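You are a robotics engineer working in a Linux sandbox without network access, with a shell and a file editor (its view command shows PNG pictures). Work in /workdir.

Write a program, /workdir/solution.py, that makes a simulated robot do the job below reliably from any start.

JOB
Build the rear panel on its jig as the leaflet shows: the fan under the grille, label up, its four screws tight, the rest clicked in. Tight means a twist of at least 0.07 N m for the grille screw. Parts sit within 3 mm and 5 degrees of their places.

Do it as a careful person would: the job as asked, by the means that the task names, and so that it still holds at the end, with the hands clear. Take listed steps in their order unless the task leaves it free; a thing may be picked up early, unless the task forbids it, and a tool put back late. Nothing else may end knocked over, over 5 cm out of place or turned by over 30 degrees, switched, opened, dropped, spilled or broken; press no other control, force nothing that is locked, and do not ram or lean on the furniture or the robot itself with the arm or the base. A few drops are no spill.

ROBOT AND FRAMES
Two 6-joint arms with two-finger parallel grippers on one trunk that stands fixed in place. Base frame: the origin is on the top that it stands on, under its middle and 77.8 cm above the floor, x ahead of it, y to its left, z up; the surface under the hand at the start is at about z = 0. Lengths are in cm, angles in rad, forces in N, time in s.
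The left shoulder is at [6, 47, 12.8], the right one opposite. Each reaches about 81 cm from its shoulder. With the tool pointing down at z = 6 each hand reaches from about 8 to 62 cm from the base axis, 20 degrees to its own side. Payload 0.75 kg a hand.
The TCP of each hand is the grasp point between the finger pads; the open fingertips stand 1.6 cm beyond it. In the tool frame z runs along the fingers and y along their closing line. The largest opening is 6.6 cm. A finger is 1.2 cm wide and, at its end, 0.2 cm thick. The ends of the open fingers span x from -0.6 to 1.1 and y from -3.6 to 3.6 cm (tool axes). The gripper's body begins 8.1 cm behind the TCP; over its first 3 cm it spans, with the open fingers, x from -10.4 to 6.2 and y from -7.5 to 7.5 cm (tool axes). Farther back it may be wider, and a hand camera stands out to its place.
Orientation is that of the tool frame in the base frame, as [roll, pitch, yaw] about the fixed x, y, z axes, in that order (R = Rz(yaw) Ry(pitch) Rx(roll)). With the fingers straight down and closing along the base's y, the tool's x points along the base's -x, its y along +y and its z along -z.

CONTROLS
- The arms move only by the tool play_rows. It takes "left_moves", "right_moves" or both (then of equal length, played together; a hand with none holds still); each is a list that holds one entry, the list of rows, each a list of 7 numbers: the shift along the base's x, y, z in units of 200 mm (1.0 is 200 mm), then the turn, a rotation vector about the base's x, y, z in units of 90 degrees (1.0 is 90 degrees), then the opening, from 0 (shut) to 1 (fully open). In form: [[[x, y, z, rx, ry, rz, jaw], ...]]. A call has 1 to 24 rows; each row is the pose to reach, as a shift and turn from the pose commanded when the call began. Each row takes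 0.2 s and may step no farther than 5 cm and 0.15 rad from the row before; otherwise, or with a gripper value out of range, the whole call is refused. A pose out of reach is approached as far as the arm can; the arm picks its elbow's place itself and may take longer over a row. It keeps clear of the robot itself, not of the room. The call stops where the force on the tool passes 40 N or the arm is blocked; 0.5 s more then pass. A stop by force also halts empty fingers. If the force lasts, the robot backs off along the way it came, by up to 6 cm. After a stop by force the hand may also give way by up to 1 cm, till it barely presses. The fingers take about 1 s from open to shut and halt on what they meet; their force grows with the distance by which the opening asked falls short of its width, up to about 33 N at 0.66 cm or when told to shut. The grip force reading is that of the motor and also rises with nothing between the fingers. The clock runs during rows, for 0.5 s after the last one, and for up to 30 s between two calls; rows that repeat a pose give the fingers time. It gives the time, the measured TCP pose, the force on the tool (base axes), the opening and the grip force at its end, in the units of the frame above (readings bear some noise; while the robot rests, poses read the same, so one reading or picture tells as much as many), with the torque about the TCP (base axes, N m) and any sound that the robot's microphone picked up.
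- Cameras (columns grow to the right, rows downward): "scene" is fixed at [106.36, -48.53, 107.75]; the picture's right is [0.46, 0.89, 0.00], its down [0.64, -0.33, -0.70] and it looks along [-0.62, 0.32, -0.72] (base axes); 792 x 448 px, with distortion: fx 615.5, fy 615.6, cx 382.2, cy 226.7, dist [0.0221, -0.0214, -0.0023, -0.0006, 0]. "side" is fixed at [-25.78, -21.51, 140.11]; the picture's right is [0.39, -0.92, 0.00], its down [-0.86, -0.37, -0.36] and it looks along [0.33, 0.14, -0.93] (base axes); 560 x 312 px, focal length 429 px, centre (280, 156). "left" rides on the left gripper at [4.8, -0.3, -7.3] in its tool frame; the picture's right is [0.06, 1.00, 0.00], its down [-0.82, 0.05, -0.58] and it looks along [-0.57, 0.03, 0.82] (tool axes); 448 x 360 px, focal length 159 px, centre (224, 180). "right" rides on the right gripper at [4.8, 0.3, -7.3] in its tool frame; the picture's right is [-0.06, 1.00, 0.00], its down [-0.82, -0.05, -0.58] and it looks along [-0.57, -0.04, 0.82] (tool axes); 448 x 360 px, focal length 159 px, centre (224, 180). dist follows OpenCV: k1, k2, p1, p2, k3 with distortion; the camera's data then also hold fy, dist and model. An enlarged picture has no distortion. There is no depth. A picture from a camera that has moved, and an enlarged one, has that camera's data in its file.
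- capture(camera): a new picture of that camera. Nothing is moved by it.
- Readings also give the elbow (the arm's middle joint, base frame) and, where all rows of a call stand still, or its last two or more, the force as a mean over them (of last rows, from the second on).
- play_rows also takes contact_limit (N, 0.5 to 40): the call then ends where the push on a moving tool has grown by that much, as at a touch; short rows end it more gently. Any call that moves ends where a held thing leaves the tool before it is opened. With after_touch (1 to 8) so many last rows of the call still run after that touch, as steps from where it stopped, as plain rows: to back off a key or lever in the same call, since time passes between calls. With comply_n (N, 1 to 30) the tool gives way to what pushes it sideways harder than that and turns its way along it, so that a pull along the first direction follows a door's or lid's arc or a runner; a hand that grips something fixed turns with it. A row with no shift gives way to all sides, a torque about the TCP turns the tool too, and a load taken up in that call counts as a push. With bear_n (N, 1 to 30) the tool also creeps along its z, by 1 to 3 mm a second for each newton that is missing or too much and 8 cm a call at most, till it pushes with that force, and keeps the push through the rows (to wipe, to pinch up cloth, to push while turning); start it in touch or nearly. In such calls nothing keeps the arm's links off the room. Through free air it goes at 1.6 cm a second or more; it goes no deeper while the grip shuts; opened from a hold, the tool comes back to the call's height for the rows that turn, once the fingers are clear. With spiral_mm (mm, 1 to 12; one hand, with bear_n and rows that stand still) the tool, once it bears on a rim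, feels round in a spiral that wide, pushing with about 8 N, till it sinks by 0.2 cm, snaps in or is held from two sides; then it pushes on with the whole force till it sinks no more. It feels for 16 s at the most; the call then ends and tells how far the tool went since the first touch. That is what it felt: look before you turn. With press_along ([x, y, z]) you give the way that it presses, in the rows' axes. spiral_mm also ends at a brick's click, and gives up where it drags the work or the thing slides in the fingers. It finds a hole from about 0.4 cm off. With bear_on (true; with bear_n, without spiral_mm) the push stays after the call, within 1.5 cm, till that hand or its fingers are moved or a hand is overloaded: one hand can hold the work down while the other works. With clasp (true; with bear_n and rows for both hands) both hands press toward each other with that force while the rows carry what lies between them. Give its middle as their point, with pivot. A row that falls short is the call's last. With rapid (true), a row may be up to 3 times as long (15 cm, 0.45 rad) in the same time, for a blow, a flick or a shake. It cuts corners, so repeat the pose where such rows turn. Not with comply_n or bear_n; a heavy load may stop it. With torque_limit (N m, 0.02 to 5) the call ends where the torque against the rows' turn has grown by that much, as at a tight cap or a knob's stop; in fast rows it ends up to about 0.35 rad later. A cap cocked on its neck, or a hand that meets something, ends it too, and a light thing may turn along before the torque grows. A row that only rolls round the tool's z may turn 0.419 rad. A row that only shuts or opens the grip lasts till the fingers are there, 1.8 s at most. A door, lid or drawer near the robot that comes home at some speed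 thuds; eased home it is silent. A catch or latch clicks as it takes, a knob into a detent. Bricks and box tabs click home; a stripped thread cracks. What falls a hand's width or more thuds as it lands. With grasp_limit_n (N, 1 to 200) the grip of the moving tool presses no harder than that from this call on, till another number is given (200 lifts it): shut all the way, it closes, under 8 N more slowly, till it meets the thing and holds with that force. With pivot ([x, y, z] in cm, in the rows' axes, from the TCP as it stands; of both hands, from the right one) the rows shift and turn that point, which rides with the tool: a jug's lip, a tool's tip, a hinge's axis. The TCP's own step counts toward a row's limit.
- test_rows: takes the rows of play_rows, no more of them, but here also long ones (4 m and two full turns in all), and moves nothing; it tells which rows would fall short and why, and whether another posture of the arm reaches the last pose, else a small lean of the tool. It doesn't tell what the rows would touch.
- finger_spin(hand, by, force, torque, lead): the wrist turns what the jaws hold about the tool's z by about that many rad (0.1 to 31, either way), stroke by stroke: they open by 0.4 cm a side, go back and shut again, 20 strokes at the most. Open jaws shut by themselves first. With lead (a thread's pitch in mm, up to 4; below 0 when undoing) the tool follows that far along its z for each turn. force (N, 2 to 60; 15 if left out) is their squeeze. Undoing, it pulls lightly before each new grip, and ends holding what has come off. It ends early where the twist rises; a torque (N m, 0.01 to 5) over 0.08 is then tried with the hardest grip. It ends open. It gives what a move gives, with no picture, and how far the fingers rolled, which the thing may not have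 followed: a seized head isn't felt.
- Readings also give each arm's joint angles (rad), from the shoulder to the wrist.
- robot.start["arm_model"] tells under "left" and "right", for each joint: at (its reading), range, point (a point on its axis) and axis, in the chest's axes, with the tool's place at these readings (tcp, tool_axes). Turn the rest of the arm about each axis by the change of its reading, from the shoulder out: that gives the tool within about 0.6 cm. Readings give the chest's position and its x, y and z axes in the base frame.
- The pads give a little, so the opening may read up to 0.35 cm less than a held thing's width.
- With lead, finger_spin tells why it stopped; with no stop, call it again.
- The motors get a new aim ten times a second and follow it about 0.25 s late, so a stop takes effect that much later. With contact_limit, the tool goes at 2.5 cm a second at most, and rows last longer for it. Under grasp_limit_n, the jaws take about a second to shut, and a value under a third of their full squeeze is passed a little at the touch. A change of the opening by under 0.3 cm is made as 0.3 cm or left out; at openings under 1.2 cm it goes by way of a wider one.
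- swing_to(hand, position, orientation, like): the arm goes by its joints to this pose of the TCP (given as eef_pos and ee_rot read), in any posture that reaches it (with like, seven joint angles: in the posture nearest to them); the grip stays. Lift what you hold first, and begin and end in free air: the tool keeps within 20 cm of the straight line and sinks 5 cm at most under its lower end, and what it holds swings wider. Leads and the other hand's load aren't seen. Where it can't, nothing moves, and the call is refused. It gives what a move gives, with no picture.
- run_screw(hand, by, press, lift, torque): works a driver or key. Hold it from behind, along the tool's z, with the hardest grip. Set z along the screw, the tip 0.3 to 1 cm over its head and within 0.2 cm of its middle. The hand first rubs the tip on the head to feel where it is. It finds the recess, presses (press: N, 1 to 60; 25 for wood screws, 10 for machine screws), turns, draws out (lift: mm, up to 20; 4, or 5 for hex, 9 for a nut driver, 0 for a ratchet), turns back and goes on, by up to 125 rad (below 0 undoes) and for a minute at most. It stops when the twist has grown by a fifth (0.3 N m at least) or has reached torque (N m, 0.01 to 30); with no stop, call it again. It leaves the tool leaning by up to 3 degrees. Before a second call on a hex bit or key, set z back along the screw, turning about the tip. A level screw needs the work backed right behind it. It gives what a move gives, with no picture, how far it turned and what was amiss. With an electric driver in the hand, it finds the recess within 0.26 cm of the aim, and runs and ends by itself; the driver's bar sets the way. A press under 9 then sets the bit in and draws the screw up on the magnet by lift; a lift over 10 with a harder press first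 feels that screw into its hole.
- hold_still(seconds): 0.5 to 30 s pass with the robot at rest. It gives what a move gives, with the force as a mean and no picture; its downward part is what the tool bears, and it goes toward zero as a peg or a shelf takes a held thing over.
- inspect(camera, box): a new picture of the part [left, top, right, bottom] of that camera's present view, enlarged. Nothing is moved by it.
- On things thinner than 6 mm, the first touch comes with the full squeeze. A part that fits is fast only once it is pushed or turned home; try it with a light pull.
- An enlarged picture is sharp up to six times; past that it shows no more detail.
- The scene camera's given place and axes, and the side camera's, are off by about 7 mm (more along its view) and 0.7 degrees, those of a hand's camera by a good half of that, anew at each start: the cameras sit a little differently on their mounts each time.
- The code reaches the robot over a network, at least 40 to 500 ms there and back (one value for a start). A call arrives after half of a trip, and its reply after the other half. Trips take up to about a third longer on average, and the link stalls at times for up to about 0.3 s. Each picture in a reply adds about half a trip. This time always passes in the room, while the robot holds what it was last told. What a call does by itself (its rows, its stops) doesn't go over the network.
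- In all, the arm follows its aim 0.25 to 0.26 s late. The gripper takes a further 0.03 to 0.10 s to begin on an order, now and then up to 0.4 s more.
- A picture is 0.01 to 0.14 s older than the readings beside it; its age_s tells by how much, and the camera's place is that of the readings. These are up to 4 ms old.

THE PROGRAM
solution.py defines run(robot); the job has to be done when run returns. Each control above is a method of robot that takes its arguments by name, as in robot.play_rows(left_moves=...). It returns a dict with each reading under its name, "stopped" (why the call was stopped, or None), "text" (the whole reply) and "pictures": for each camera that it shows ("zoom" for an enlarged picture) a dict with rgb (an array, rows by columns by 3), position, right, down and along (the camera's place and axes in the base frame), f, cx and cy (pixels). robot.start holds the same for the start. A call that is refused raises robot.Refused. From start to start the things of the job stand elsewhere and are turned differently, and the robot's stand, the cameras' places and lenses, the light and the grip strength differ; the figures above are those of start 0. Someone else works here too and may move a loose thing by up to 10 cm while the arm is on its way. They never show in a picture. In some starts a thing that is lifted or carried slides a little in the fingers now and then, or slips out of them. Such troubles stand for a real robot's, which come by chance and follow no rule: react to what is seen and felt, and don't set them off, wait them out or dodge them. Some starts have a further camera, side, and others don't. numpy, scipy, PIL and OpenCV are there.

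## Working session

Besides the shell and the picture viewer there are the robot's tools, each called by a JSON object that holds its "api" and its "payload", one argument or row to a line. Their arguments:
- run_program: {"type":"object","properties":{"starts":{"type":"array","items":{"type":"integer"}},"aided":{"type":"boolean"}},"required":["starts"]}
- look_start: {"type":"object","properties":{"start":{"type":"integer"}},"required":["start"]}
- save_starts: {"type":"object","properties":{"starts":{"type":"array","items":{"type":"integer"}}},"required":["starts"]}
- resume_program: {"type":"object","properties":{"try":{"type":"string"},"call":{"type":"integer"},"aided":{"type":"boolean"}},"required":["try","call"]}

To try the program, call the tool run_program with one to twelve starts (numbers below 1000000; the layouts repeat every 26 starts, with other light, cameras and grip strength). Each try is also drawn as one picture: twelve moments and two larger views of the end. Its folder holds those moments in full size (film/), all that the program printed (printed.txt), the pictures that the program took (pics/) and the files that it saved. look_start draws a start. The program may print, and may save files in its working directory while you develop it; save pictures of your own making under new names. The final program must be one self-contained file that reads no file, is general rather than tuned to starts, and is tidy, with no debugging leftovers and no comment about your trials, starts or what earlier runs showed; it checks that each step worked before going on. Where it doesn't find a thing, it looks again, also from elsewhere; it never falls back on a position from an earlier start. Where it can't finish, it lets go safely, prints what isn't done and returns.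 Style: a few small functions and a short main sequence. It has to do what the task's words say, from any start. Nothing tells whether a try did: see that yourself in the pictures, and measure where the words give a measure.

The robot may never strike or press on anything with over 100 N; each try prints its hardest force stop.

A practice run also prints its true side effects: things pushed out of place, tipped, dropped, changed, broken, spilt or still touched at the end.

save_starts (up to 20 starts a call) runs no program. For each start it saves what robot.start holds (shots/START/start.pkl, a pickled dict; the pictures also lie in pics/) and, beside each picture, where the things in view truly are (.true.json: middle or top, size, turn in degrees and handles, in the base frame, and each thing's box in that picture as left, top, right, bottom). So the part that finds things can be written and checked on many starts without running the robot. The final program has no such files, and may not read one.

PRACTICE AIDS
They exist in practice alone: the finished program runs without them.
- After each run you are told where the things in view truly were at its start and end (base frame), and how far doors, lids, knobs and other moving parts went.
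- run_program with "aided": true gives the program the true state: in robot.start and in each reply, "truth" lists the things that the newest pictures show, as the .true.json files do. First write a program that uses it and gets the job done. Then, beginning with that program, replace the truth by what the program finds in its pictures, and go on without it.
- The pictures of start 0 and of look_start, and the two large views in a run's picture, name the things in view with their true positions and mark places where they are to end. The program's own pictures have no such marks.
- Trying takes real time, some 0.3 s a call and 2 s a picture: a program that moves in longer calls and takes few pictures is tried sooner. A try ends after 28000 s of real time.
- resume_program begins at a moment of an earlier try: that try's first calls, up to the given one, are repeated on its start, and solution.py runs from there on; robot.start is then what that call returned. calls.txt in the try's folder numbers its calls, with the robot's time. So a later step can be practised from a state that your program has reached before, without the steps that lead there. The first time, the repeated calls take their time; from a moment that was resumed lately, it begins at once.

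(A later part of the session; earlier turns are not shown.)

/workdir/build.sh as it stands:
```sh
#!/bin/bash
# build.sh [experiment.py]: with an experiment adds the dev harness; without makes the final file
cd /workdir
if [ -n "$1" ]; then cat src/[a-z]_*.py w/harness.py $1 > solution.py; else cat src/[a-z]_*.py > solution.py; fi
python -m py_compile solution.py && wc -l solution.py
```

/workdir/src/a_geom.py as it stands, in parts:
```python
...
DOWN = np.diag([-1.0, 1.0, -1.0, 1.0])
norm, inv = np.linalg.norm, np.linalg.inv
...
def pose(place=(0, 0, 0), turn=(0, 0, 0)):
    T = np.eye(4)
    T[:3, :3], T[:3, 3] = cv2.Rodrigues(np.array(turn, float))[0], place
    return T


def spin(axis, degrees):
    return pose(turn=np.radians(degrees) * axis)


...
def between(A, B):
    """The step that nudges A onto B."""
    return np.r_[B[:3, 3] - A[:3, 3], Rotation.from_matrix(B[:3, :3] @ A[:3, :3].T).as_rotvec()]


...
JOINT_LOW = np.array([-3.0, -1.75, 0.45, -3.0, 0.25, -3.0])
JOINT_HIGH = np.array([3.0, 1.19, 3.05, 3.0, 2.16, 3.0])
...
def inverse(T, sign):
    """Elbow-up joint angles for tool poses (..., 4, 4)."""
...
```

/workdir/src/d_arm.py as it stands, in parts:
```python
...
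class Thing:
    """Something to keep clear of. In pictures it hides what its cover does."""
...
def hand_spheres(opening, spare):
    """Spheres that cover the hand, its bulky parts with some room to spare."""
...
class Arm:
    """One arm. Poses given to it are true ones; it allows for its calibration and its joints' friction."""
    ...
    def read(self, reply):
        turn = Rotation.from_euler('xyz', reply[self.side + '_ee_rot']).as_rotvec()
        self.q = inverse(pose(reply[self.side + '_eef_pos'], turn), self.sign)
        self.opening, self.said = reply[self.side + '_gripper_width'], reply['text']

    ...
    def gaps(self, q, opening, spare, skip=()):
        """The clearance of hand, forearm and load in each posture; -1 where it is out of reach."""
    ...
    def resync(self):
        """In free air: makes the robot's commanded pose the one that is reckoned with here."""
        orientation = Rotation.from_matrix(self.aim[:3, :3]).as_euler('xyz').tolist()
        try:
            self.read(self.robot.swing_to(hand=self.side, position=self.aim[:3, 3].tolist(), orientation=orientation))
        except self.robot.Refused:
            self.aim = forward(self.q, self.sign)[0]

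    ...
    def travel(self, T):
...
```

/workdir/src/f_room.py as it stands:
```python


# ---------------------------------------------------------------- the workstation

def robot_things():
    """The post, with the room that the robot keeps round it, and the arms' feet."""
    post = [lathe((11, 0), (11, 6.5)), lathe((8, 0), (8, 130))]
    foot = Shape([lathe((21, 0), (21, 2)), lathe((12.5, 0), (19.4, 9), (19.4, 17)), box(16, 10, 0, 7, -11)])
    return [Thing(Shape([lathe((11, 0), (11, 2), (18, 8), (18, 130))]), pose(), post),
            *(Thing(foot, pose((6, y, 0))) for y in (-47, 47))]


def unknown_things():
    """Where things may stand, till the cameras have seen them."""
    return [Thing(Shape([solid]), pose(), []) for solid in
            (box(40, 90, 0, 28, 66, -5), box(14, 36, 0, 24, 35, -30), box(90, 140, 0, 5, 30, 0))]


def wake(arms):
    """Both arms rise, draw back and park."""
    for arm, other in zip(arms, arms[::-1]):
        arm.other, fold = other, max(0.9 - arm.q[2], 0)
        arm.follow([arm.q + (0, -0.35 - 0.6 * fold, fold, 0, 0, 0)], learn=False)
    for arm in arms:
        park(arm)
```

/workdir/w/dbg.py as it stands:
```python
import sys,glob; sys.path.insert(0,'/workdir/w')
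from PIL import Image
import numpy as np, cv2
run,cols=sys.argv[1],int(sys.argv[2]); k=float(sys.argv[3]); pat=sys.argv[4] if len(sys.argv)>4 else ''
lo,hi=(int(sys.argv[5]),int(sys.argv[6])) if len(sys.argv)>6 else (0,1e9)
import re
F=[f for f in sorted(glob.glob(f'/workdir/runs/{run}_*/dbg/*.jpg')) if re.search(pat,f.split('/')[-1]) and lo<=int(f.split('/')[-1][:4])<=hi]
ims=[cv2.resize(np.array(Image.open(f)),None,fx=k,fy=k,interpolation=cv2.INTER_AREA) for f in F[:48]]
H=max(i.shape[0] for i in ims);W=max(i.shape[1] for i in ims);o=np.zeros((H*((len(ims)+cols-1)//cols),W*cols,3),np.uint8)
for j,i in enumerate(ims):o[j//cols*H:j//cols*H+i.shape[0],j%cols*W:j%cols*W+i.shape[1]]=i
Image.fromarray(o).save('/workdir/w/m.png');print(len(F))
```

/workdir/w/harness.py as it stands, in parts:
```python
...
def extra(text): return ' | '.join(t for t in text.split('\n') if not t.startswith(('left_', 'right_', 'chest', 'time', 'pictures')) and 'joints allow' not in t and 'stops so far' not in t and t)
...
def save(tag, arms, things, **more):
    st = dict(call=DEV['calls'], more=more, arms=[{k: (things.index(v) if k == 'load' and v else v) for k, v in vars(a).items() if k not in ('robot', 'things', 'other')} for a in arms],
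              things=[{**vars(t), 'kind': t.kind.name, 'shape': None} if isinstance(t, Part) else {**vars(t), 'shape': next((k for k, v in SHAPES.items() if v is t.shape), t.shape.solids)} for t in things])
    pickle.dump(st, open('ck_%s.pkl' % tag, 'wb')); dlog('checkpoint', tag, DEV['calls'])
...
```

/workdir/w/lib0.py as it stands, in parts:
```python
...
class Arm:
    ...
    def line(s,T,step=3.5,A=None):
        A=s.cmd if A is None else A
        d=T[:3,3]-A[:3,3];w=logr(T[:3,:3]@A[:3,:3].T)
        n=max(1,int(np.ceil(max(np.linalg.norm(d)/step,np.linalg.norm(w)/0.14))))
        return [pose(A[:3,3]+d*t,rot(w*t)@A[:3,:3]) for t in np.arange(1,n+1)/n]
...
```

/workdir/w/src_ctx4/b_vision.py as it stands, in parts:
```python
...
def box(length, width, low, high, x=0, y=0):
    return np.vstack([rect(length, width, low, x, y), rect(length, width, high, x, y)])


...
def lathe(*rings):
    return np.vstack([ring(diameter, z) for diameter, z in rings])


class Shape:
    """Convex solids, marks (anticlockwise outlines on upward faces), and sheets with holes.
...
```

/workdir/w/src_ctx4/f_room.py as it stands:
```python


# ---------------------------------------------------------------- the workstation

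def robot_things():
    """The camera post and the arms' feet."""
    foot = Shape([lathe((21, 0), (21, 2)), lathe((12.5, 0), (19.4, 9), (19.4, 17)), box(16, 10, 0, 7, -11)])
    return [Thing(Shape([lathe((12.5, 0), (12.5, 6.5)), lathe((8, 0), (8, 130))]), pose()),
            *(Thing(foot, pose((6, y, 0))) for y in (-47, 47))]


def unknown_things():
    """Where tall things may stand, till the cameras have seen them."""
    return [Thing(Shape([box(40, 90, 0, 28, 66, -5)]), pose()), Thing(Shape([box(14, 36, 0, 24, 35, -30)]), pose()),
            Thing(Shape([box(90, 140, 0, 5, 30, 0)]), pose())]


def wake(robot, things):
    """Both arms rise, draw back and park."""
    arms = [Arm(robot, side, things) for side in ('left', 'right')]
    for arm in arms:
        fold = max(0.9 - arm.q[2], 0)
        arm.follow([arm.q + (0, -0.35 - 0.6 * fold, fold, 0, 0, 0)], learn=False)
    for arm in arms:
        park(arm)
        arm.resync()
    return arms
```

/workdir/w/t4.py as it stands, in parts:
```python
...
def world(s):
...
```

{"api": "run_program", "payload": {
  "starts": [0],
  "aided": true
}}

```text
start 0: the program ran to its end; ended at 36 s after 47 calls; force stops 0; side effects: none; picture: runs/051_start0/film.png
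truly, at the start (base frame, cm): exhaust fan middle [15.1, -4.4, 1.3], turned -85.0 degrees; rear panel middle [40.4, 1.8, 0.8], turned -90.0 degrees; grille screw middle [32.8, -8.6, 0.7], turned 41.0 degrees; grille screw middle [26.7, -5.8, 1.4], turned -34.0 degrees; grille screw middle [36.3, -19.0, 0.4], turned 0.0 degrees; power inlet middle [33.5, 45.3, 1.3], turned 176.0 degrees; snap-in rocker middle [25.5, 34.8, 0.8], turned -49.0 degrees; port blank middle [33.0, 25.5, 0.9], turned -155.0 degrees; grommet middle [22.8, -46.9, 0.7], turned 113.0 degrees; grommet middle [14.6, -30.0, 0.7], turned 161.0 degrees; slot blank middle [49.0, 23.5, 0.9], turned -67.0 degrees; slot blank middle [40.6, 37.5, 0.9], turned 177.0 degrees; slot blank middle [21.9, 27.4, 0.9], turned -115.0 degrees; slot blank middle [17.6, 15.4, 0.9], turned -177.0 degrees; cross screwdriver middle [34.5, -28.6, 10.1], turned -90.0 degrees; rear panel leaflet middle [59.3, -2.6, 13.3], turned -89.0 degrees
truly, at the end (base frame, cm): exhaust fan middle [15.1, -4.4, 1.3], turned -85.0 degrees; rear panel middle [40.4, 1.8, 0.8], turned -90.0 degrees; grille screw middle [32.8, -8.6, 0.7], turned 41.0 degrees; grille screw middle [26.7, -5.8, 1.4], turned -34.0 degrees; grille screw middle [36.3, -19.0, 0.4], turned 0.0 degrees; grille screw middle [8.8, -14.6, 0.4], turned -157.0 degrees; power inlet middle [33.5, 45.3, 1.3], turned 176.0 degrees; snap-in rocker middle [25.5, 34.8, 0.8], turned -49.0 degrees; port blank middle [33.0, 25.5, 0.9], turned -155.0 degrees; grommet middle [22.8, -46.9, 0.7], turned 113.0 degrees; grommet middle [14.6, -30.0, 0.7], turned 161.0 degrees; slot blank middle [49.0, 23.5, 0.9], turned -67.0 degrees; slot blank middle [40.6, 37.5, 0.9], turned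 177.0 degrees; slot blank middle [21.9, 27.4, 0.9], turned -115.0 degrees; slot blank middle [17.6, 15.4, 0.9], turned -177.0 degrees; cross screwdriver middle [34.5, -28.6, 10.1], turned -90.0 degrees
truly, parts that move: way bar (green end pushed in: it drives in; red: o slides from -5 (shut) to 5 (open) mm: 5 at the start, 5 to 5 on the way, 5 at the end; exhaust fan rotor turns from 0 (shut) to 360 (open) degrees: 0 at the start, 0 to 0 on the way, 0 at the end
right hand would fall short: row 17, 18, 19, 20, 21, 22, 23, 24 (row 17: the arm would meet the robot's body; short by 1.0 cm and 0.0 rad; no clear posture reaches the last pose from here)
real 11 s, 47 calls
```

```bash
cd /workdir; python - <<'E'
import pickle,re,numpy as np
rs=np.linspace(22,2,24)
for z,out,yaw,t in pickle.load(open('runs/051_start0/post.pkl','rb')):
    m=re.search(r'\(row (\d+): (.*?); short by ([\d.]+) cm and ([\d.]+)',t)
    print(z,out,yaw,'r=%.1f %s short %s %s'%(rs[int(m[1])-1],m[2][-18:],m[3],m[4]) if m else t[:80])
E
python w/dbg.py 051 1 1.5
```

```text
2 0 0 r=8.1 t the robot's body short 1.0 0.0
2 0 45 r=9.0 t the robot's body short 0.8 0.0
2 0 90 r=9.8 t the robot's body short 0.8 0.0
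2 0 135 r=9.0 t the robot's body short 1.0 0.0
2 0 180 r=11.6 t the robot's body short 1.0 0.0
2 0 270 r=22.0 s at the shoulder) short 4.0 0.593
2 20 0 r=4.6 t the robot's body short 0.6 0.0
2 20 45 r=8.1 t the robot's body short 0.4 0.0
2 20 90 r=9.0 t the robot's body short 0.5 0.0
2 20 135 r=8.1 t the robot's body short 0.3 0.0
2 20 180 r=7.2 t the robot's body short 0.3 0.0
2 20 270 r=22.0 s at the shoulder) short 0.5 0.087
2 40 0 r=4.6 t the robot's body short 0.3 0.0
2 40 45 r=8.1 t the robot's body short 0.6 0.0
2 40 90 r=9.0 t the robot's body short 0.3 0.0
2 40 135 r=7.2 t the robot's body short 0.6 0.0
2 40 180 r=3.7 t the robot's body short 0.9 0.0
2 40 270 r=8.1 t the robot's body short 1.1 0.0
8 0 0 r=5.5 t the robot's body short 0.7 0.0
8 0 45 r=6.3 t the robot's body short 0.5 0.0
8 0 90 r=7.2 t the robot's body short 1.0 0.0
8 0 135 r=6.3 t the robot's body short 0.6 0.0
8 0 180 r=10.7 t the robot's body short 0.3 0.0
8 0 270 r=22.0 s at the shoulder) short 3.3 0.593
8 20 0 r=2.0 t the robot's body short 0.6 0.0
8 20 45 r=5.5 t the robot's body short 1.0 0.0
8 20 90 r=6.3 t the robot's body short 0.9 0.0
8 20 135 r=4.6 t the robot's body short 1.0 0.0
8 20 180 r=5.5 t the robot's body short 0.4 0.0
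8 20 270 r=22.0 s at the shoulder) short 1.2 0.209
8 40 0 r=2.0 t the robot's body short 0.5 0.0
8 40 45 r=5.5 t the robot's body short 0.8 0.0
8 40 90 r=6.3 t the robot's body short 0.7 0.0
8 40 135 r=4.6 t the robot's body short 0.9 0.0
8 40 180 every row is in reach
8 40 270 r=6.3 s at the shoulder) short 1.0 0.0
1
```

View /workdir/w/m.png

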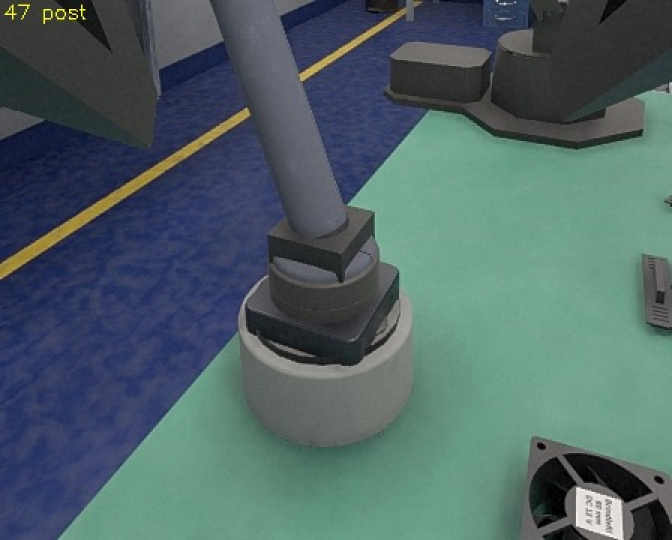

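```bash
cd /workdir; grep -l test_rows exp/*.py; cat exp/e10.py exp/e11.py | head -40; grep -rh "robot's body\|the robot itself\|own body" runs/0*/dev.txt runs/0*/printed.txt | cut -c1-330 | grep -v "^right hand would" | head -12
```

```text
exp/e18.py
exp/e2.py
def experiment(robot):
    arms, things, jig = restore(robot, '025', 'g'); L, R = arms; arm = R
    of = lambda k: [t for t in things if getattr(t, 'kind', None) is k]
    panel, = of(PANELS); screw = arm.load
    arm.lag = USUAL_LAG + np.clip(arm.lag - USUAL_LAG, -.025, .025); dlog(arm.lag * 1000)
    gauge(arm); gauge(arm)
    goal = panel.T @ pose((*SCREW_HOLES[0], 0))
    dlog(arm.held)
    tools = goal @ screw.kind.twins @ inv(arm.held); q = arm.joints(tools); g = arm.gaps(q, 1.3, .3, [screw])
    for t, a, b in zip(tools, q, g): dlog(t[:3, 2], a, b)
    best = np.argmax(g - (q[:, 4] < .55) * 5); target = goal @ screw.kind.twins[best]; say(tools[best][:3, 2], q[best])
    arm.travel(raised(target, 1.2) @ inv(arm.held)); gauge(arm)
    v = arm.look(target[:3, 3] + Z * .5, 7); v.blockers.append((SCREW, screw.T)); f = seek(v, PANEL, panel.T, (.1, .1, .1, .005, .005, .005), pose(target[:3, 3]))
    target = f.T @ inv(panel.T) @ target; say('local', deg(between(goal, f.T @ inv(panel.T) @ goal)))
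    hold_at(arm, raised(target, .4), .04); say(deg(between(target, arm.tool() @ arm.held))); screw.T = arm.tool() @ arm.held
    draw(watch(arm, screw, 4), [(SCREW, screw.T), (PANEL, f.T)], 'over')
    save('h', arms, things, target=target)
    for d in (0.05, -0.15, -0.4):
        arm.slide(raised(target, d) @ inv(arm.held), .1, learn=False); say(d, deg(between(target, arm.tool() @ arm.held)), force(arm)); screw.T = arm.tool() @ arm.held
        draw(watch(arm, screw, 4), [(SCREW, screw.T), (PANEL, f.T)], 'in'); say(truth('screw')[0])
    save('i', arms, things, target=target)
    arm.grip(1.4); draw(watch(arm, screw, 4), [(SCREW, screw.T), (PANEL, f.T)], 'open'); say(truth('screw')[0]); arm.load = None
    arm.slide(arm.tool() @ pose(-HOVER * Z)); draw(watch(arm, screw, 4), [(SCREW, screw.T), (PANEL, f.T)], 'away'); say(truth('screw')[0])
    park(arm); save('j', arms, things, target=target)
def experiment(robot):
    arms, things, jig = restore(robot, '022', 'd0'); L, R = arms; arm = R; DEV['calls'] = 240
    arm.read(robot.start); arm.aim = forward(arm.q + np.array([0, -.015, 0, 0, 0, 0]), 1)[0]
    def rep(tag): say(tag, deg(between(A0, forward(arm.q, 1)[0])), [t for t in arm.said.split('\n') if not t.startswith(('left_', 'right_', 'chest', 'time', 'pictures'))])
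    def goto(T, pace=1., **k):
        a, b = inverse(arm.aim, 1), inverse(T, 1); arm.play(arm.steps([a, b, b], pace), **k)
    A0 = arm.aim.copy(); rep('start')
    for z in (1, 2, 3, 3, 3, 5, 8, 8): goto(raised(A0, z), .5); rep(z)
    arm.read(robot.hold_still(seconds=2)); rep('hold')
    for z in (8, 9, 8): goto(raised(A0, z), .5); rep(z)
    arm.resync(); rep('sync')
    for z in (8, 9, 10, 9, 8): goto(raised(A0, z), .5); rep(z)
[106] test_rows left hand would fall short: row 4 (row 4: the arm would meet the robot's body; short by 3.8 cm and 0.122 rad; no clear posture reaches the last pose from here)
[107] test_rows left hand would fall short: row 4 (row 4: the arm would meet the robot's body; short by 1.8 cm and 0.052 rad; no clear posture reaches the last pose from here; it does with the tool turned by [0.07, 0.244, 0.0] rad about the base axes)
[112] test_rows left hand would fall short: row 3, 4 (row 3: the arm would meet the robot's body; short by 1.2 cm and 0.017 rad; no clear posture reaches the last pose from here)
[113] test_rows left hand would fall short: row 4 (row 4: the arm would meet the robot's body; short by 7.2 cm and 0.105 rad; no clear posture reaches the last pose from here)
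[114] test_rows left hand would fall short: row 4 (row 4: the arm would meet the robot's body; short by 5.0 cm and 0.07 rad; no clear posture reaches the last pose from here; it does with the tool turned by [0.454, 0.262, 0.0] rad about the base axes)
[115] test_rows left hand would fall short: row 4 (row 4: the arm would meet the robot's body; short by 0.9 cm and 0.017 rad; no clear posture reaches the last pose from here; it does with the tool turned by [0.07, 0.244, 0.0] rad about the base axes)
[118] test_rows left hand would fall short: row 4 (row 4: the arm would meet the robot's body; short by 5.5 cm and 0.349 rad; no clear posture reaches the last pose from here)
[119] test_rows left hand would fall short: row 4 (row 4: the arm would meet the robot's body; short by 1.9 cm and 0.122 rad; no clear posture reaches the last pose from here; it does with the tool turned by [0.07, 0.244, 0.0] rad about the base axes)
[124] test_rows left hand would fall short: row 4 (row 4: the arm would meet the robot's body; short by 2.6 cm and 0.087 rad; no clear posture reaches the last pose from here)
[130] test_rows left hand would fall short: row 4 (row 4: the arm would meet the robot's body; short by 8.2 cm and 0.157 rad; no clear posture reaches the last pose from here)
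[131] test_rows left hand would fall short: row 4 (row 4: the arm would meet the robot's body; short by 6.0 cm and 0.105 rad; no clear posture reaches the last pose from here)
[132] test_rows left hand would fall short: row 4 (row 4: the arm would meet the robot's body; short by 2.3 cm and 0.035 rad; no clear posture reaches the last pose from here; it does with the tool turned by [0.227, 0.122, 0.0] rad about the base axes)
```

```bash
cd /workdir; python - <<'E'
s=open('src/f_room.py').read()
a=s.index('def robot_things'); b=s.index('def unknown_things')
s=s[:a]+'''def robot_things():
    """The post between the arms, and their feet."""
    post = Shape([lathe((11, 0), (11, 6.5), (7, 8)), lathe((7, 0), (7, 11)), lathe((4.6, 0), (4.6, 130))])
    foot = Shape([lathe((21, 0), (21, 2)), lathe((12.5, 0), (19.4, 9), (19.4, 17)), box(16, 10, 0, 7, -11)])
    return [Thing(post, pose()), *(Thing(foot, pose((6, y, 0))) for y in (-47, 47))]


'''+s[b:]
open('src/f_room.py','w').write(s)
E
cat > exp/e18.py <<'E'
def experiment(robot):
    things = robot_things() + unknown_things()
    arms = [Arm(robot, side, things) for side in ('left', 'right')]; wake(arms)
    arm = arms[0]; R = []; rng = np.random.default_rng(1)
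    for name, c, bs, at in (('post', (0, 0, 0), (-20, 110), (22, 22, 16)), ('foot', (6, 47, 0), (-125, 10), (18, 25, 16))):
        arm.travel(pose(at) @ DOWN); arm.resync(); n = 0
        while n < 110:
            B = pose(c) @ spin(Z, rng.uniform(*bs)); rs = np.linspace(24, 4, 24); z = rng.uniform(1.5, 6); jaw = rng.choice([.3, .5, 1])
            O = spin(Y, rng.uniform(-10, 45)) @ spin(X, rng.normal() * 20) @ spin(Z, rng.uniform(0, 360)) @ DOWN
            Ts = np.array([B @ pose((r, 0, z)) @ O for r in rs]); q = inverse(Ts, -1)
            if not ((q[:8] > JOINT_LOW) & (q[:8] < JOINT_HIGH)).all() or abs(q[0, 5] - arm.q[5]) > 2.6: continue
            n += 1
            rows = [[*(between(arm.aim, T) / np.repeat([20, np.pi / 2], 3)).tolist(), float(jaw)] for T in Ts]
            try: t = extra(robot.test_rows(left_moves=[rows])['text'])
            except robot.Refused as e: t = 'refused ' + str(e)
            R.append((name, Ts, jaw, t))
    pickle.dump(R, open('post.pkl', 'wb'))
E
./build.sh exp/e18.py
```

```text
1084 solution.py
```

{"api": "run_program", "payload": {
  "starts": [0],
  "aided": true
}}

```text
start 0: the program ran to its end; ended at 97 s after 230 calls; force stops 0; side effects: none; picture: runs/052_start0/film.png
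truly, at the start (base frame, cm): exhaust fan middle [15.1, -4.4, 1.3], turned -85.0 degrees; rear panel middle [40.4, 1.8, 0.8], turned -90.0 degrees; grille screw middle [32.8, -8.6, 0.7], turned 41.0 degrees; grille screw middle [26.7, -5.8, 1.4], turned -34.0 degrees; grille screw middle [36.3, -19.0, 0.4], turned 0.0 degrees; power inlet middle [33.5, 45.3, 1.3], turned 176.0 degrees; snap-in rocker middle [25.5, 34.8, 0.8], turned -49.0 degrees; port blank middle [33.0, 25.5, 0.9], turned -155.0 degrees; grommet middle [22.8, -46.9, 0.7], turned 113.0 degrees; grommet middle [14.6, -30.0, 0.7], turned 161.0 degrees; slot blank middle [49.0, 23.5, 0.9], turned -67.0 degrees; slot blank middle [40.6, 37.5, 0.9], turned 177.0 degrees; slot blank middle [21.9, 27.4, 0.9], turned -115.0 degrees; slot blank middle [17.6, 15.4, 0.9], turned -177.0 degrees; cross screwdriver middle [34.5, -28.6, 10.1], turned -90.0 degrees; rear panel leaflet middle [59.3, -2.6, 13.3], turned -89.0 degrees
truly, at the end (base frame, cm): exhaust fan middle [15.1, -4.4, 1.3], turned -85.0 degrees; rear panel middle [40.4, 1.8, 0.8], turned -90.0 degrees; grille screw middle [32.8, -8.6, 0.7], turned 41.0 degrees; grille screw middle [26.7, -5.8, 1.4], turned -34.0 degrees; grille screw middle [36.3, -19.0, 0.4], turned 0.0 degrees; power inlet middle [33.5, 45.3, 1.3], turned 176.0 degrees; snap-in rocker middle [25.5, 34.8, 0.8], turned -49.0 degrees; port blank middle [33.0, 25.5, 0.9], turned -155.0 degrees; grommet middle [22.8, -46.9, 0.7], turned 113.0 degrees; grommet middle [14.6, -30.0, 0.7], turned 161.0 degrees; slot blank middle [49.0, 23.5, 0.9], turned -67.0 degrees; slot blank middle [40.6, 37.5, 0.9], turned 177.0 degrees; slot blank middle [21.9, 27.4, 0.9], turned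 -115.0 degrees; slot blank middle [17.6, 15.4, 0.9], turned -177.0 degrees; electric cross screwdriver middle [34.4, -37.3, 15.9], turned -90.0 degrees; way bar (green end pushed in: it drives in; red: o middle [33.9, -37.3, 10.8], slid to 0.5 (shut -0.5, open 0.5)
truly, parts that move: way bar (green end pushed in: it drives in; red: o slides from -5 (shut) to 5 (open) mm: 5 at the start, 5 to 5 on the way, 5 at the end
real 41 s, 230 calls
```

```bash
cd /workdir; cat > w/t6.py <<'E'
__name__='x'; exec(open('/workdir/w/t4.py').read()); import re,collections
arms,things,J=world(0); arm=arms[0]; arm.things=things[:3]; out=collections.defaultdict(list)
for name,Ts,jaw,t in pickle.load(open('/workdir/runs/052_start0/post.pkl','rb')):
    m=re.search(r'\(row (\d+): (.*?); short by ([\d.]+) cm and ([\d.]+)',t)
    if not m: out[name,'ok'].append(0); continue
    i=int(m[1])-1; q=inverse(Ts,-1)
    if 'body' not in m[2] or i==0: out[name,m[2][:60]].append(q[i].round(2).tolist()); continue
    lim=Ts[i].copy(); d=Ts[0,:3,3]-Ts[1,:3,3]; lim[:3,3]+=d/norm(d)*min(float(m[3]),.87)*.8
    g=[arm.gaps(inverse(lim[None],-1),w,0.4)[0] for w in (jaw*6.6,6.6)]
    out[name,'body'].append((round(g[0],1),round(g[1],1),float(jaw),round(24-i*.87),q[i,2].round(1),q[i,4].round(1)))
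for k,v in out.items():
    print(k,len(v))
    if k[1]=='body': v=np.array(sorted(v)); print('   ',np.percentile(v[:,0],[0,10,25,50,75,90,100]),np.percentile(v[:,1],[0,10,25,50,75,90,100])); print(v[-12:].tolist())
    else: print('   ',v[:6])
E
python w/t6.py
```

```text
('post', 'body') 98
    [-3.4  -1.83 -1.4  -0.85 -0.12  0.53  1.7 ] [-3.4  -1.93 -1.5  -1.   -0.5  -0.3   0.  ]
[[0.4, -0.2, 0.5, 7.0, 1.7, 1.1], [0.5, -0.6, 0.5, 8.0, 1.6, 1.0], [0.6, -0.4, 0.5, 9.0, 1.4, 1.3], [0.7, -0.4, 0.3, 8.0, 2.2, 0.5], [0.8, -0.8, 0.3, 8.0, 2.3, 0.5], [0.8, -0.5, 0.3, 8.0, 2.0, 0.6], [0.9, -0.3, 0.3, 7.0, 1.5, 1.3], [1.1, -0.4, 0.5, 8.0, 2.2, 0.5], [1.2, -0.3, 0.5, 8.0, 2.1, 0.7], [1.3, -0.3, 0.3, 8.0, 1.8, 1.2], [1.6, -0.4, 0.3, 8.0, 1.7, 1.1], [1.7, -0.3, 0.3, 8.0, 1.4, 1.4]]
('post', 'joint 6 at its end (1 is at the shoulder)') 12
    [[1.5, 0.36, 1.82, -0.23, 0.82, 3.12], [2.35, -0.1, 2.44, -0.59, 0.89, -1.36], [1.42, 0.16, 2.11, 0.18, 0.7, 3.11], [2.49, -0.2, 2.66, -1.16, 0.65, -1.1], [2.25, 0.24, 2.62, -1.22, 1.17, -1.44], [2.35, 0.32, 2.05, -0.43, 1.42, -1.02]]
('foot', 'body') 107
    [-4.6  -2.74 -1.1   0.4   1.3   1.9   3.  ] [-4.6  -2.74 -1.15  0.1   0.85  1.3   1.8 ]
[[1.9, 0.1, 0.3, 14.0, 2.5, 1.3], [1.9, 1.3, 0.5, 14.0, 2.3, 1.5], [2.0, 0.5, 0.5, 14.0, 2.5, 1.3], [2.1, 0.9, 0.5, 14.0, 2.5, 1.3], [2.2, 0.6, 0.3, 14.0, 2.4, 1.4], [2.2, 1.3, 0.3, 14.0, 2.5, 1.4], [2.2, 1.3, 0.5, 15.0, 2.6, 1.1], [2.4, 1.0, 0.3, 14.0, 2.5, 1.3], [2.5, 1.3, 0.3, 14.0, 2.5, 1.3], [2.6, 1.3, 0.5, 14.0, 2.4, 1.5], [2.9, 1.7, 0.5, 14.0, 2.4, 1.5], [3.0, 1.8, 0.3, 14.0, 2.5, 1.4]]
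('foot', 'joint 6 at its end (1 is at the shoulder)') 3
    [[1.9, 0.12, 2.21, -0.32, 1.27, -1.22], [1.97, 0.18, 2.18, -0.01, 1.22, -1.33], [1.82, 0.02, 2.44, -0.59, 0.97, -1.33]]
```

```bash
cd /workdir; cat > w/t6.py <<'E'
__name__='x'; exec(open('/workdir/w/t4.py').read()); import re,collections
from scipy.optimize import minimize, differential_evolution
D=[]
for name,Ts,jaw,t in pickle.load(open('/workdir/runs/052_start0/post.pkl','rb')):
    m=re.search(r'\(row (\d+): (.*?); short by ([\d.]+) cm and ([\d.]+)',t)
    if name!='foot' or not m or 'body' not in m[2]: continue
    i=int(m[1])-1; lim=Ts[i].copy(); d=Ts[0,:3,3]-Ts[1,:3,3]; lim[:3,3]+=d/norm(d)*min(float(m[3]),.87)*.8; D.append(lim)
D=np.array(D); H=hand_spheres(6.6,.4); C=H[:,:3]@D[:,:3,:3].transpose(0,2,1)+D[:,None,:3,3]-(6,47,0)
r=norm(C[...,:2],axis=2); z=C[...,2]
def gaps(p):
    cx=(p[0]); 
    g1=np.hypot(r,np.maximum(abs(z-(p[1]+p[2])/2)-abs(p[2]-p[1])/2,0))-p[0]-H[:,3]
    g2=np.hypot(np.maximum(r-p[3],0),np.maximum(z-p[4],0))-H[:,3]-p[5]
    return np.minimum(g1,g2).min(1)
def loss(p): g=gaps(p); return np.where(g>0,4*g,-g).mean()
x=differential_evolution(loss,[(3,12),(0,25),(0,30),(5,14),(0,8),(0,2)],seed=1,tol=1e-3).x; g=gaps(x); print(x,np.percentile(g,[0,10,25,50,75,90,100]))
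print('tcp r range',np.percentile(norm(D[:,:2,3]-(6,47),axis=1),[0,10,50,90,100]))
im=np.full((600,500,3),255,np.uint8)
for k in range(len(H)):
    for a,b in zip(r[:,k],z[:,k]): cv2.circle(im,(int(a*20),int(600-b*20)),max(int(H[k,3]*20),1),(0,0,0) if H[k,3]==0 else (255,0,0) if k<len(H)-2 else (0,0,255),1)
for a in range(0,30,5): cv2.line(im,(a*20,0),(a*20,600),(0,200,0)); cv2.line(im,(0,a*20),(500,a*20),(0,200,0))
from PIL import Image; Image.fromarray(im).save('/workdir/w/m.png')
E
python w/t6.py
```

```text
[ 8.3   4.54  3.34 11.66  7.04  0.  ] [-1.61 -1.09 -0.5  -0.    0.    0.02  0.52]
tcp r range [10.78 12.47 14.99 16.73 18.39]
```

View /workdir/w/m.png

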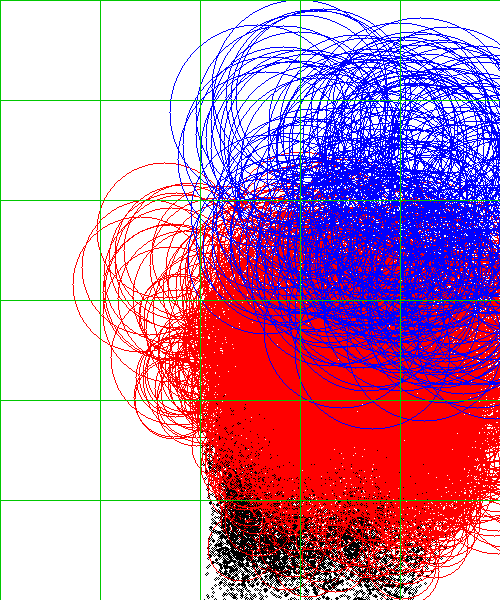

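```bash
cd /workdir; cat >> w/t6.py <<'E'
def octo(p):
    a=np.arange(8)*np.pi/4; f=(C[...,:2]@np.array([np.cos(a),np.sin(a)])).max(-1)
    g1=np.maximum(f-p[0],z-p[1])-H[:,3]; g2=r-p[2]-H[:,3]; g3=np.maximum(r-p[3],z-p[4])-H[:,3]
    return np.minimum(np.minimum(g1,g2),g3).min(1)
gaps=octo; x=differential_evolution(loss,[(9,13),(0,10),(2,8),(4,13),(0,14)],seed=1,tol=1e-3).x; g=gaps(x); print(x,np.percentile(g,[0,10,25,50,75,90,100]))
for x in ((10.3,7,4,0,0),(10.7,6,4,0,0),(0,0,4,11.3,6.5),(0,0,4,11,7)): print(x,np.percentile(gaps(x),[0,10,25,50,75,90,100]))
b=np.degrees(np.arctan2(D[:,1,3]-47,D[:,0,3]-6)); g=gaps((0,0,4,11,7)); print(np.c_[b,g][np.argsort(b)].T.round(1).tolist())
E
python w/t6.py
```

```text
[ 8.3   4.54  3.34 11.66  7.04  0.  ] [-1.61 -1.09 -0.5  -0.    0.    0.02  0.52]
tcp r range [10.78 12.47 14.99 16.73 18.39]
[10.47  8.01  3.61 11.37  6.58] [-1.56 -0.92 -0.62 -0.22 -0.04  0.13  0.48]
(10.3, 7, 4, 0, 0) [-1.09 -0.42  0.01  0.41  0.68  0.89  1.51]
(10.7, 6, 4, 0, 0) [-1.2  -0.49 -0.23  0.18  0.48  0.84  1.4 ]
(0, 0, 4, 11.3, 6.5) [-1.25 -0.82 -0.49 -0.09  0.14  0.38  0.88]
(0, 0, 4, 11, 7) [-1.04 -0.58 -0.27  0.09  0.33  0.61  0.86]
[[-124.0, -122.2, -121.5, -121.3, -120.5, -119.7, -119.5, -117.9, -117.8, -117.2, -116.2, -116.1, -115.1, -115.0, -113.7, -113.1, -111.3, -105.6, -104.0, -103.3, -101.1, -97.9, -97.4, -97.0, -96.9, -95.9, -94.8, -94.1, -93.5, -93.3, -91.1, -90.3, -83.9, -81.8, -81.7, -77.6, -76.7, -74.7, -73.4, -72.3, -69.0, -68.3, -68.2, -67.4, -65.4, -65.0, -64.9, -63.9, -61.2, -59.5, -58.4, -58.1, -57.2, -55.2, -52.9, -52.5, -51.8, -49.1, -48.8, -46.7, -45.0, -44.6, -43.7, -43.0, -40.8, -39.7, -39.0, -38.2, -37.8, -36.9, -34.4, -33.6, -32.8, -32.3, -32.1, -31.0, -31.0, -30.6, -28.1, -25.7, -25.2, -22.0, -21.9, -20.8, -19.2, -18.5,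 -15.5, -14.0, -12.9, -10.6, -9.8, -9.6, -9.1, -8.1, -7.8, -7.1, -6.7, -3.0, -0.2, -0.1, 0.1, 0.6, 3.7, 5.3, 6.7, 7.3, 10.0], [0.1, 0.5, -0.4, 0.3, 0.0, -0.0, 0.5, 0.2, -0.2, 0.3, 0.4, 0.2, 0.3, 0.2, 0.4, 0.2, 0.3, -0.1, 0.5, 0.5, 0.8, -0.3, 0.1, -0.1, -0.6, -0.5, 0.6, -0.6, 0.2, 0.3, -0.2, -0.9, -0.2, 0.4, -1.0, 0.2, -0.3, -0.0, -0.4, -0.8, -0.4, -0.1, -0.2, 0.0, 0.4, -0.5, 0.8, -0.7, -0.5, -0.5, -0.6, -0.2, -0.2, 0.2, 0.2, 0.0, 0.3, -0.2, -1.0, -0.5, 0.7, 0.2, -0.6, 0.7, -0.1, 0.6, 0.5, -0.4, 0.3, 0.2, 0.1, 0.3, 0.8, -0.1, -0.1, 0.7, 0.7, 0.0, -0.3, 0.5, 0.6, 0.6, 0.9, 0.1, -0.4, -0.4, -0.1, -0.3, -0.0, -0.1, -0.8, -0.7, -0.2, 0.3, 0.2, 0.3, 0.1, -0.6, 0.5, -0.1, 0.2, 0.4, 0.3, -0.2, -0.8, 0.5, 0.2]]
```

```bash
cd /workdir; python - <<'E'
s=open('src/f_room.py').read()
a=s.index('def robot_things'); b=s.index('def unknown_things')
s=s[:a]+'''def robot_things():
    """The post between the arms, and their feet with the room that the robot keeps round them."""
    post = Shape([lathe((11, 0), (11, 6.5), (7, 8)), lathe((7, 0), (7, 11)), lathe((4.6, 0), (4.6, 130))])
    foot = [lathe((21.5, 0), (21.5, 1.5)), lathe((13, 0), (13, 8)), lathe((9, 0), (9, 20)), box(16, 10, 0, 7, -11)]
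    room = Shape([lathe((22.6, 0), (22.6, 7)), *foot[2:]])
    return [Thing(post, pose()), *(Thing(room, pose((6, y, 0)), foot) for y in (-47, 47))]


'''+s[b:]
open('src/f_room.py','w').write(s)
E
(python w/t4.py $(seq 0 12) > /tmp/a.txt &  python w/t4.py $(seq 13 25) > /tmp/b.txt; wait); cat /tmp/a.txt /tmp/b.txt | sed 's/ ,/,/g; s/  |/ |/g; s/ | pane: [LR]0\/[01]//; s/ | inle: L0\/[01]//; s/ | port: L0\/[01]//; s/ | fan: L0\/[01]//;  s/fan: L0\/[01]//' | cut -c1-330
```

```text
0 12s clear R3/3 | scre:  FAIL@[33. -9.], R39/36,  FAIL@[ 36. -19.] | rock: L46/36 L0/0 | grom: R0/0, R0/0 | slot: L0/0 R0/0, L0/0 R0/0, L0/0 R0/0, L50/50 R0/0 
1 10s  | scre: R33/42, R3/3 R39/36, R33/42 | rock: L46/36 L0/1 | grom: R10/10, R0/1 | slot: L0/1, L0/1, L0/1, L0/1 
2 13s clear R3/3 | clear R3/3 | scre: R33/42, R39/36, R39/36 | rock: L46/36 L0/0 | grom: R0/0, R0/0 | slot: L0/0 R0/0, L0/0 R0/0, R20/20 (q3 0.59), L0/0 R0/0 
3 17s clear R3/3 | scre: R3/3 L39/36, R39/36, R39/36, R39/36 | rock: L34/48 L0/0 | grom: R20/20, R0/0 | slot: L0/0, L0/0, L0/0, L10/10 
4 17s clear  FAIL@[28.  6.] | clear R3/3 | clear R3/3 | scre:  FAIL@[28.  6.], R39/36, R27/48 | rock: L34/48 L0/0 | grom: R0/0, R0/0 | slot: L0/0 R0/0, L0/0 R0/0, R0/0, L0/0 R0/0 
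5 14s  | scre: R39/36, R3/3 R33/42, R3/3 R33/42,  FAIL@[ 26. -18.] | rock: L46/36 L0/1 | grom: R10/10, R0/1 | slot: L0/1, L0/1 (q3 0.62), R0/1, L0/0 R0/1 
6 12s fan: L0/2 | pane: R0/2 | scre: R27/47, R3/3 R39/34 | rock: L22/60 L0/2 | inle: L0/2 | port: L0/2 | grom: R0/2, R0/2 | slot: R0/2, L0/0 R0/2, L0/0 R0/2, L0/0 R0/2 
7 12s clear L3/3 | scre: R45/30, R39/36, R27/48, R33/42 | rock: L28/54 L0/0 | grom: R10/10, R0/0 | slot: L0/0, L0/0, L10/10, L0/0 (q3 0.61)
8 32s clear R3/3 | clear R3/3 | clear R3/3 | scre: L39/36, R39/36, R30/40 L3/3 L39/36, R39/36 | rock: L28/54 L0/0 | grom: R10/10, R0/0 | slot: L0/0 R0/0, L0/0 R0/0, L0/0 R0/0, L0/0 R0/0 
9 5s  | scre:  FAIL@[33.  4.] | rock: L46/36 L0/0 | grom: R0/0, R0/0 | slot: L0/0, L10/10, L20/20 (q3 0.62), L0/0 R0/0 
10 22s clear L3/3 | scre: R3/3 R39/36, R15/15 R39/36, L39/36, R39/36 | rock: L2/2 L34/48 L0/0 | grom: R0/0, R0/0 | slot: L20/20 R0/0, R0/0, L0/0 R0/0, L0/0 R0/0 
11 11s clear  FAIL@[29. -1.] | scre:  FAIL@[29. -1.] | rock: L2/2 L34/48 L0/0 | grom: R0/0, R0/0 | slot: L0/0 R0/0, L0/0 R0/0, R0/0 (q3 0.63), L0/0 R0/0 
12 15s clear R3/3 | clear R3/3 | scre: L39/36, R39/36, R3/3 R39/36 | rock:  FAIL@[61. 18.] | grom: R0/0, R0/0 | slot: L0/0 R0/0, L0/0 R0/0, L0/0 R0/0, R0/0 
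13 16s clear  FAIL@[ 24. -22.] | scre:  FAIL@[ 22. -33.],  FAIL@[ 24. -22.], R3/3 R39/36, R33/42 | rock: L28/54 L0/0 (q3 0.64) | grom: R0/0, R0/0 | slot:  FAIL@[ 9. -1.], L0/0 R0/0, L0/0 R0/0, L0/0 R0/0 
14 8s  | scre: R3/3 R33/42, R27/48 | rock: L34/48 L0/0 | grom: R10/10, L0/0 | slot: L0/0, L0/0, L0/0, L10/10 
15 7s clear  FAIL@[23.  3.] | scre: R45/30,  FAIL@[23.  3.] | rock: L58/24 L0/0 | grom: R10/10, L0/0 | slot: L0/0, L0/0, L0/0, L0/0 
16 23s clear R3/3 | scre: R3/3 R39/37, R39/36, R27/48, R27/49 | rock: L2/2 R46/36 L0/1 | grom: R0/1, R0/1 | slot: L0/0 R0/1, L0/0 R0/1, L10/10 R0/1, L0/0 R0/1 
17 23s clear R3/3 | scre: R3/3 R39/36, R33/42, R27/48, R15/15 R39/36 | rock: L14/14 L40/42 L0/1 | grom: R0/1, R0/1 | slot: L0/0 R0/1, L10/10 R0/1, L0/0 R0/1, L0/0 R0/1 
18 12s  | scre:  FAIL@[ 18. -12.], R3/3 R33/42, R33/42,  FAIL@[34. -4.] | rock: L40/42 L0/0 | grom: R0/0, R0/0 | slot: L0/0 R0/0,  FAIL@[55. 28.], R0/0, L0/0 R0/0 
19 16s clear R3/3 | clear R3/3 | clear L3/3 | fan:  FAIL@[56. 26.] | scre:  FAIL@[19. 12.], R39/36, R39/36, L39/36 | rock: L28/54 L0/1 | grom: R0/1, R0/1 | slot: L0/1, L10/10 (q3 0.63), L0/0 R0/1, L0/0 R0/1 
20 20s  | scre: R3/3 L33/42, R9/9 L33/42, R9/9 R39/36, R33/42 | rock: L34/48 L0/0 | grom: R0/0, R0/0 | slot: L0/0 R0/0, L0/0 R0/0, L0/0 R0/0, L0/0 R0/0 
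21 12s clear L3/3 | scre: R39/36, L39/36, R3/3 R39/36 | rock: L34/48 L0/0 | grom: R0/0, R0/0 | slot: R0/0, L10/10 R0/0, L0/0 R0/0, L0/0 R0/0 
22 17s clear R3/3 | clear R3/3 | scre: R39/37, R39/37, R39/37 | rock: L2/2 L34/48 L0/1 | grom: R0/1, R0/1 | slot: L0/0 R0/1, L0/0 R0/1, L0/0 R0/1, L0/0 R0/1 
23 16s clear R3/3 | scre:  FAIL@[ 40. -21.], R27/48, R3/3 R39/36, R39/36 | rock:  FAIL@[ 1. 37.] | grom: R20/20, R0/0 | slot: L0/0 R0/0, L0/0 R0/0, L0/0 R0/0, L0/0 R0/0 
24 23s clear R3/3 | clear L3/3 | clear R3/3 | fan: R0/0 | scre: R39/36, L39/36, R3/3 R39/36, R3/3 R39/36 | rock: L46/36 L0/0 | grom: R20/20, R0/0 | slot: L0/0 R0/0, L0/0 R0/0, L50/50 R0/0, L0/0 R0/0 
25 12s clear L3/3 | scre: L3/3 R39/36, R27/48, L9/9 L39/36, R27/48 | rock: L40/42 L0/0 | grom: R0/0, L0/0 | slot: L0/0, L0/0, L10/10 (q3 0.62), L10/10 R0/0 
```

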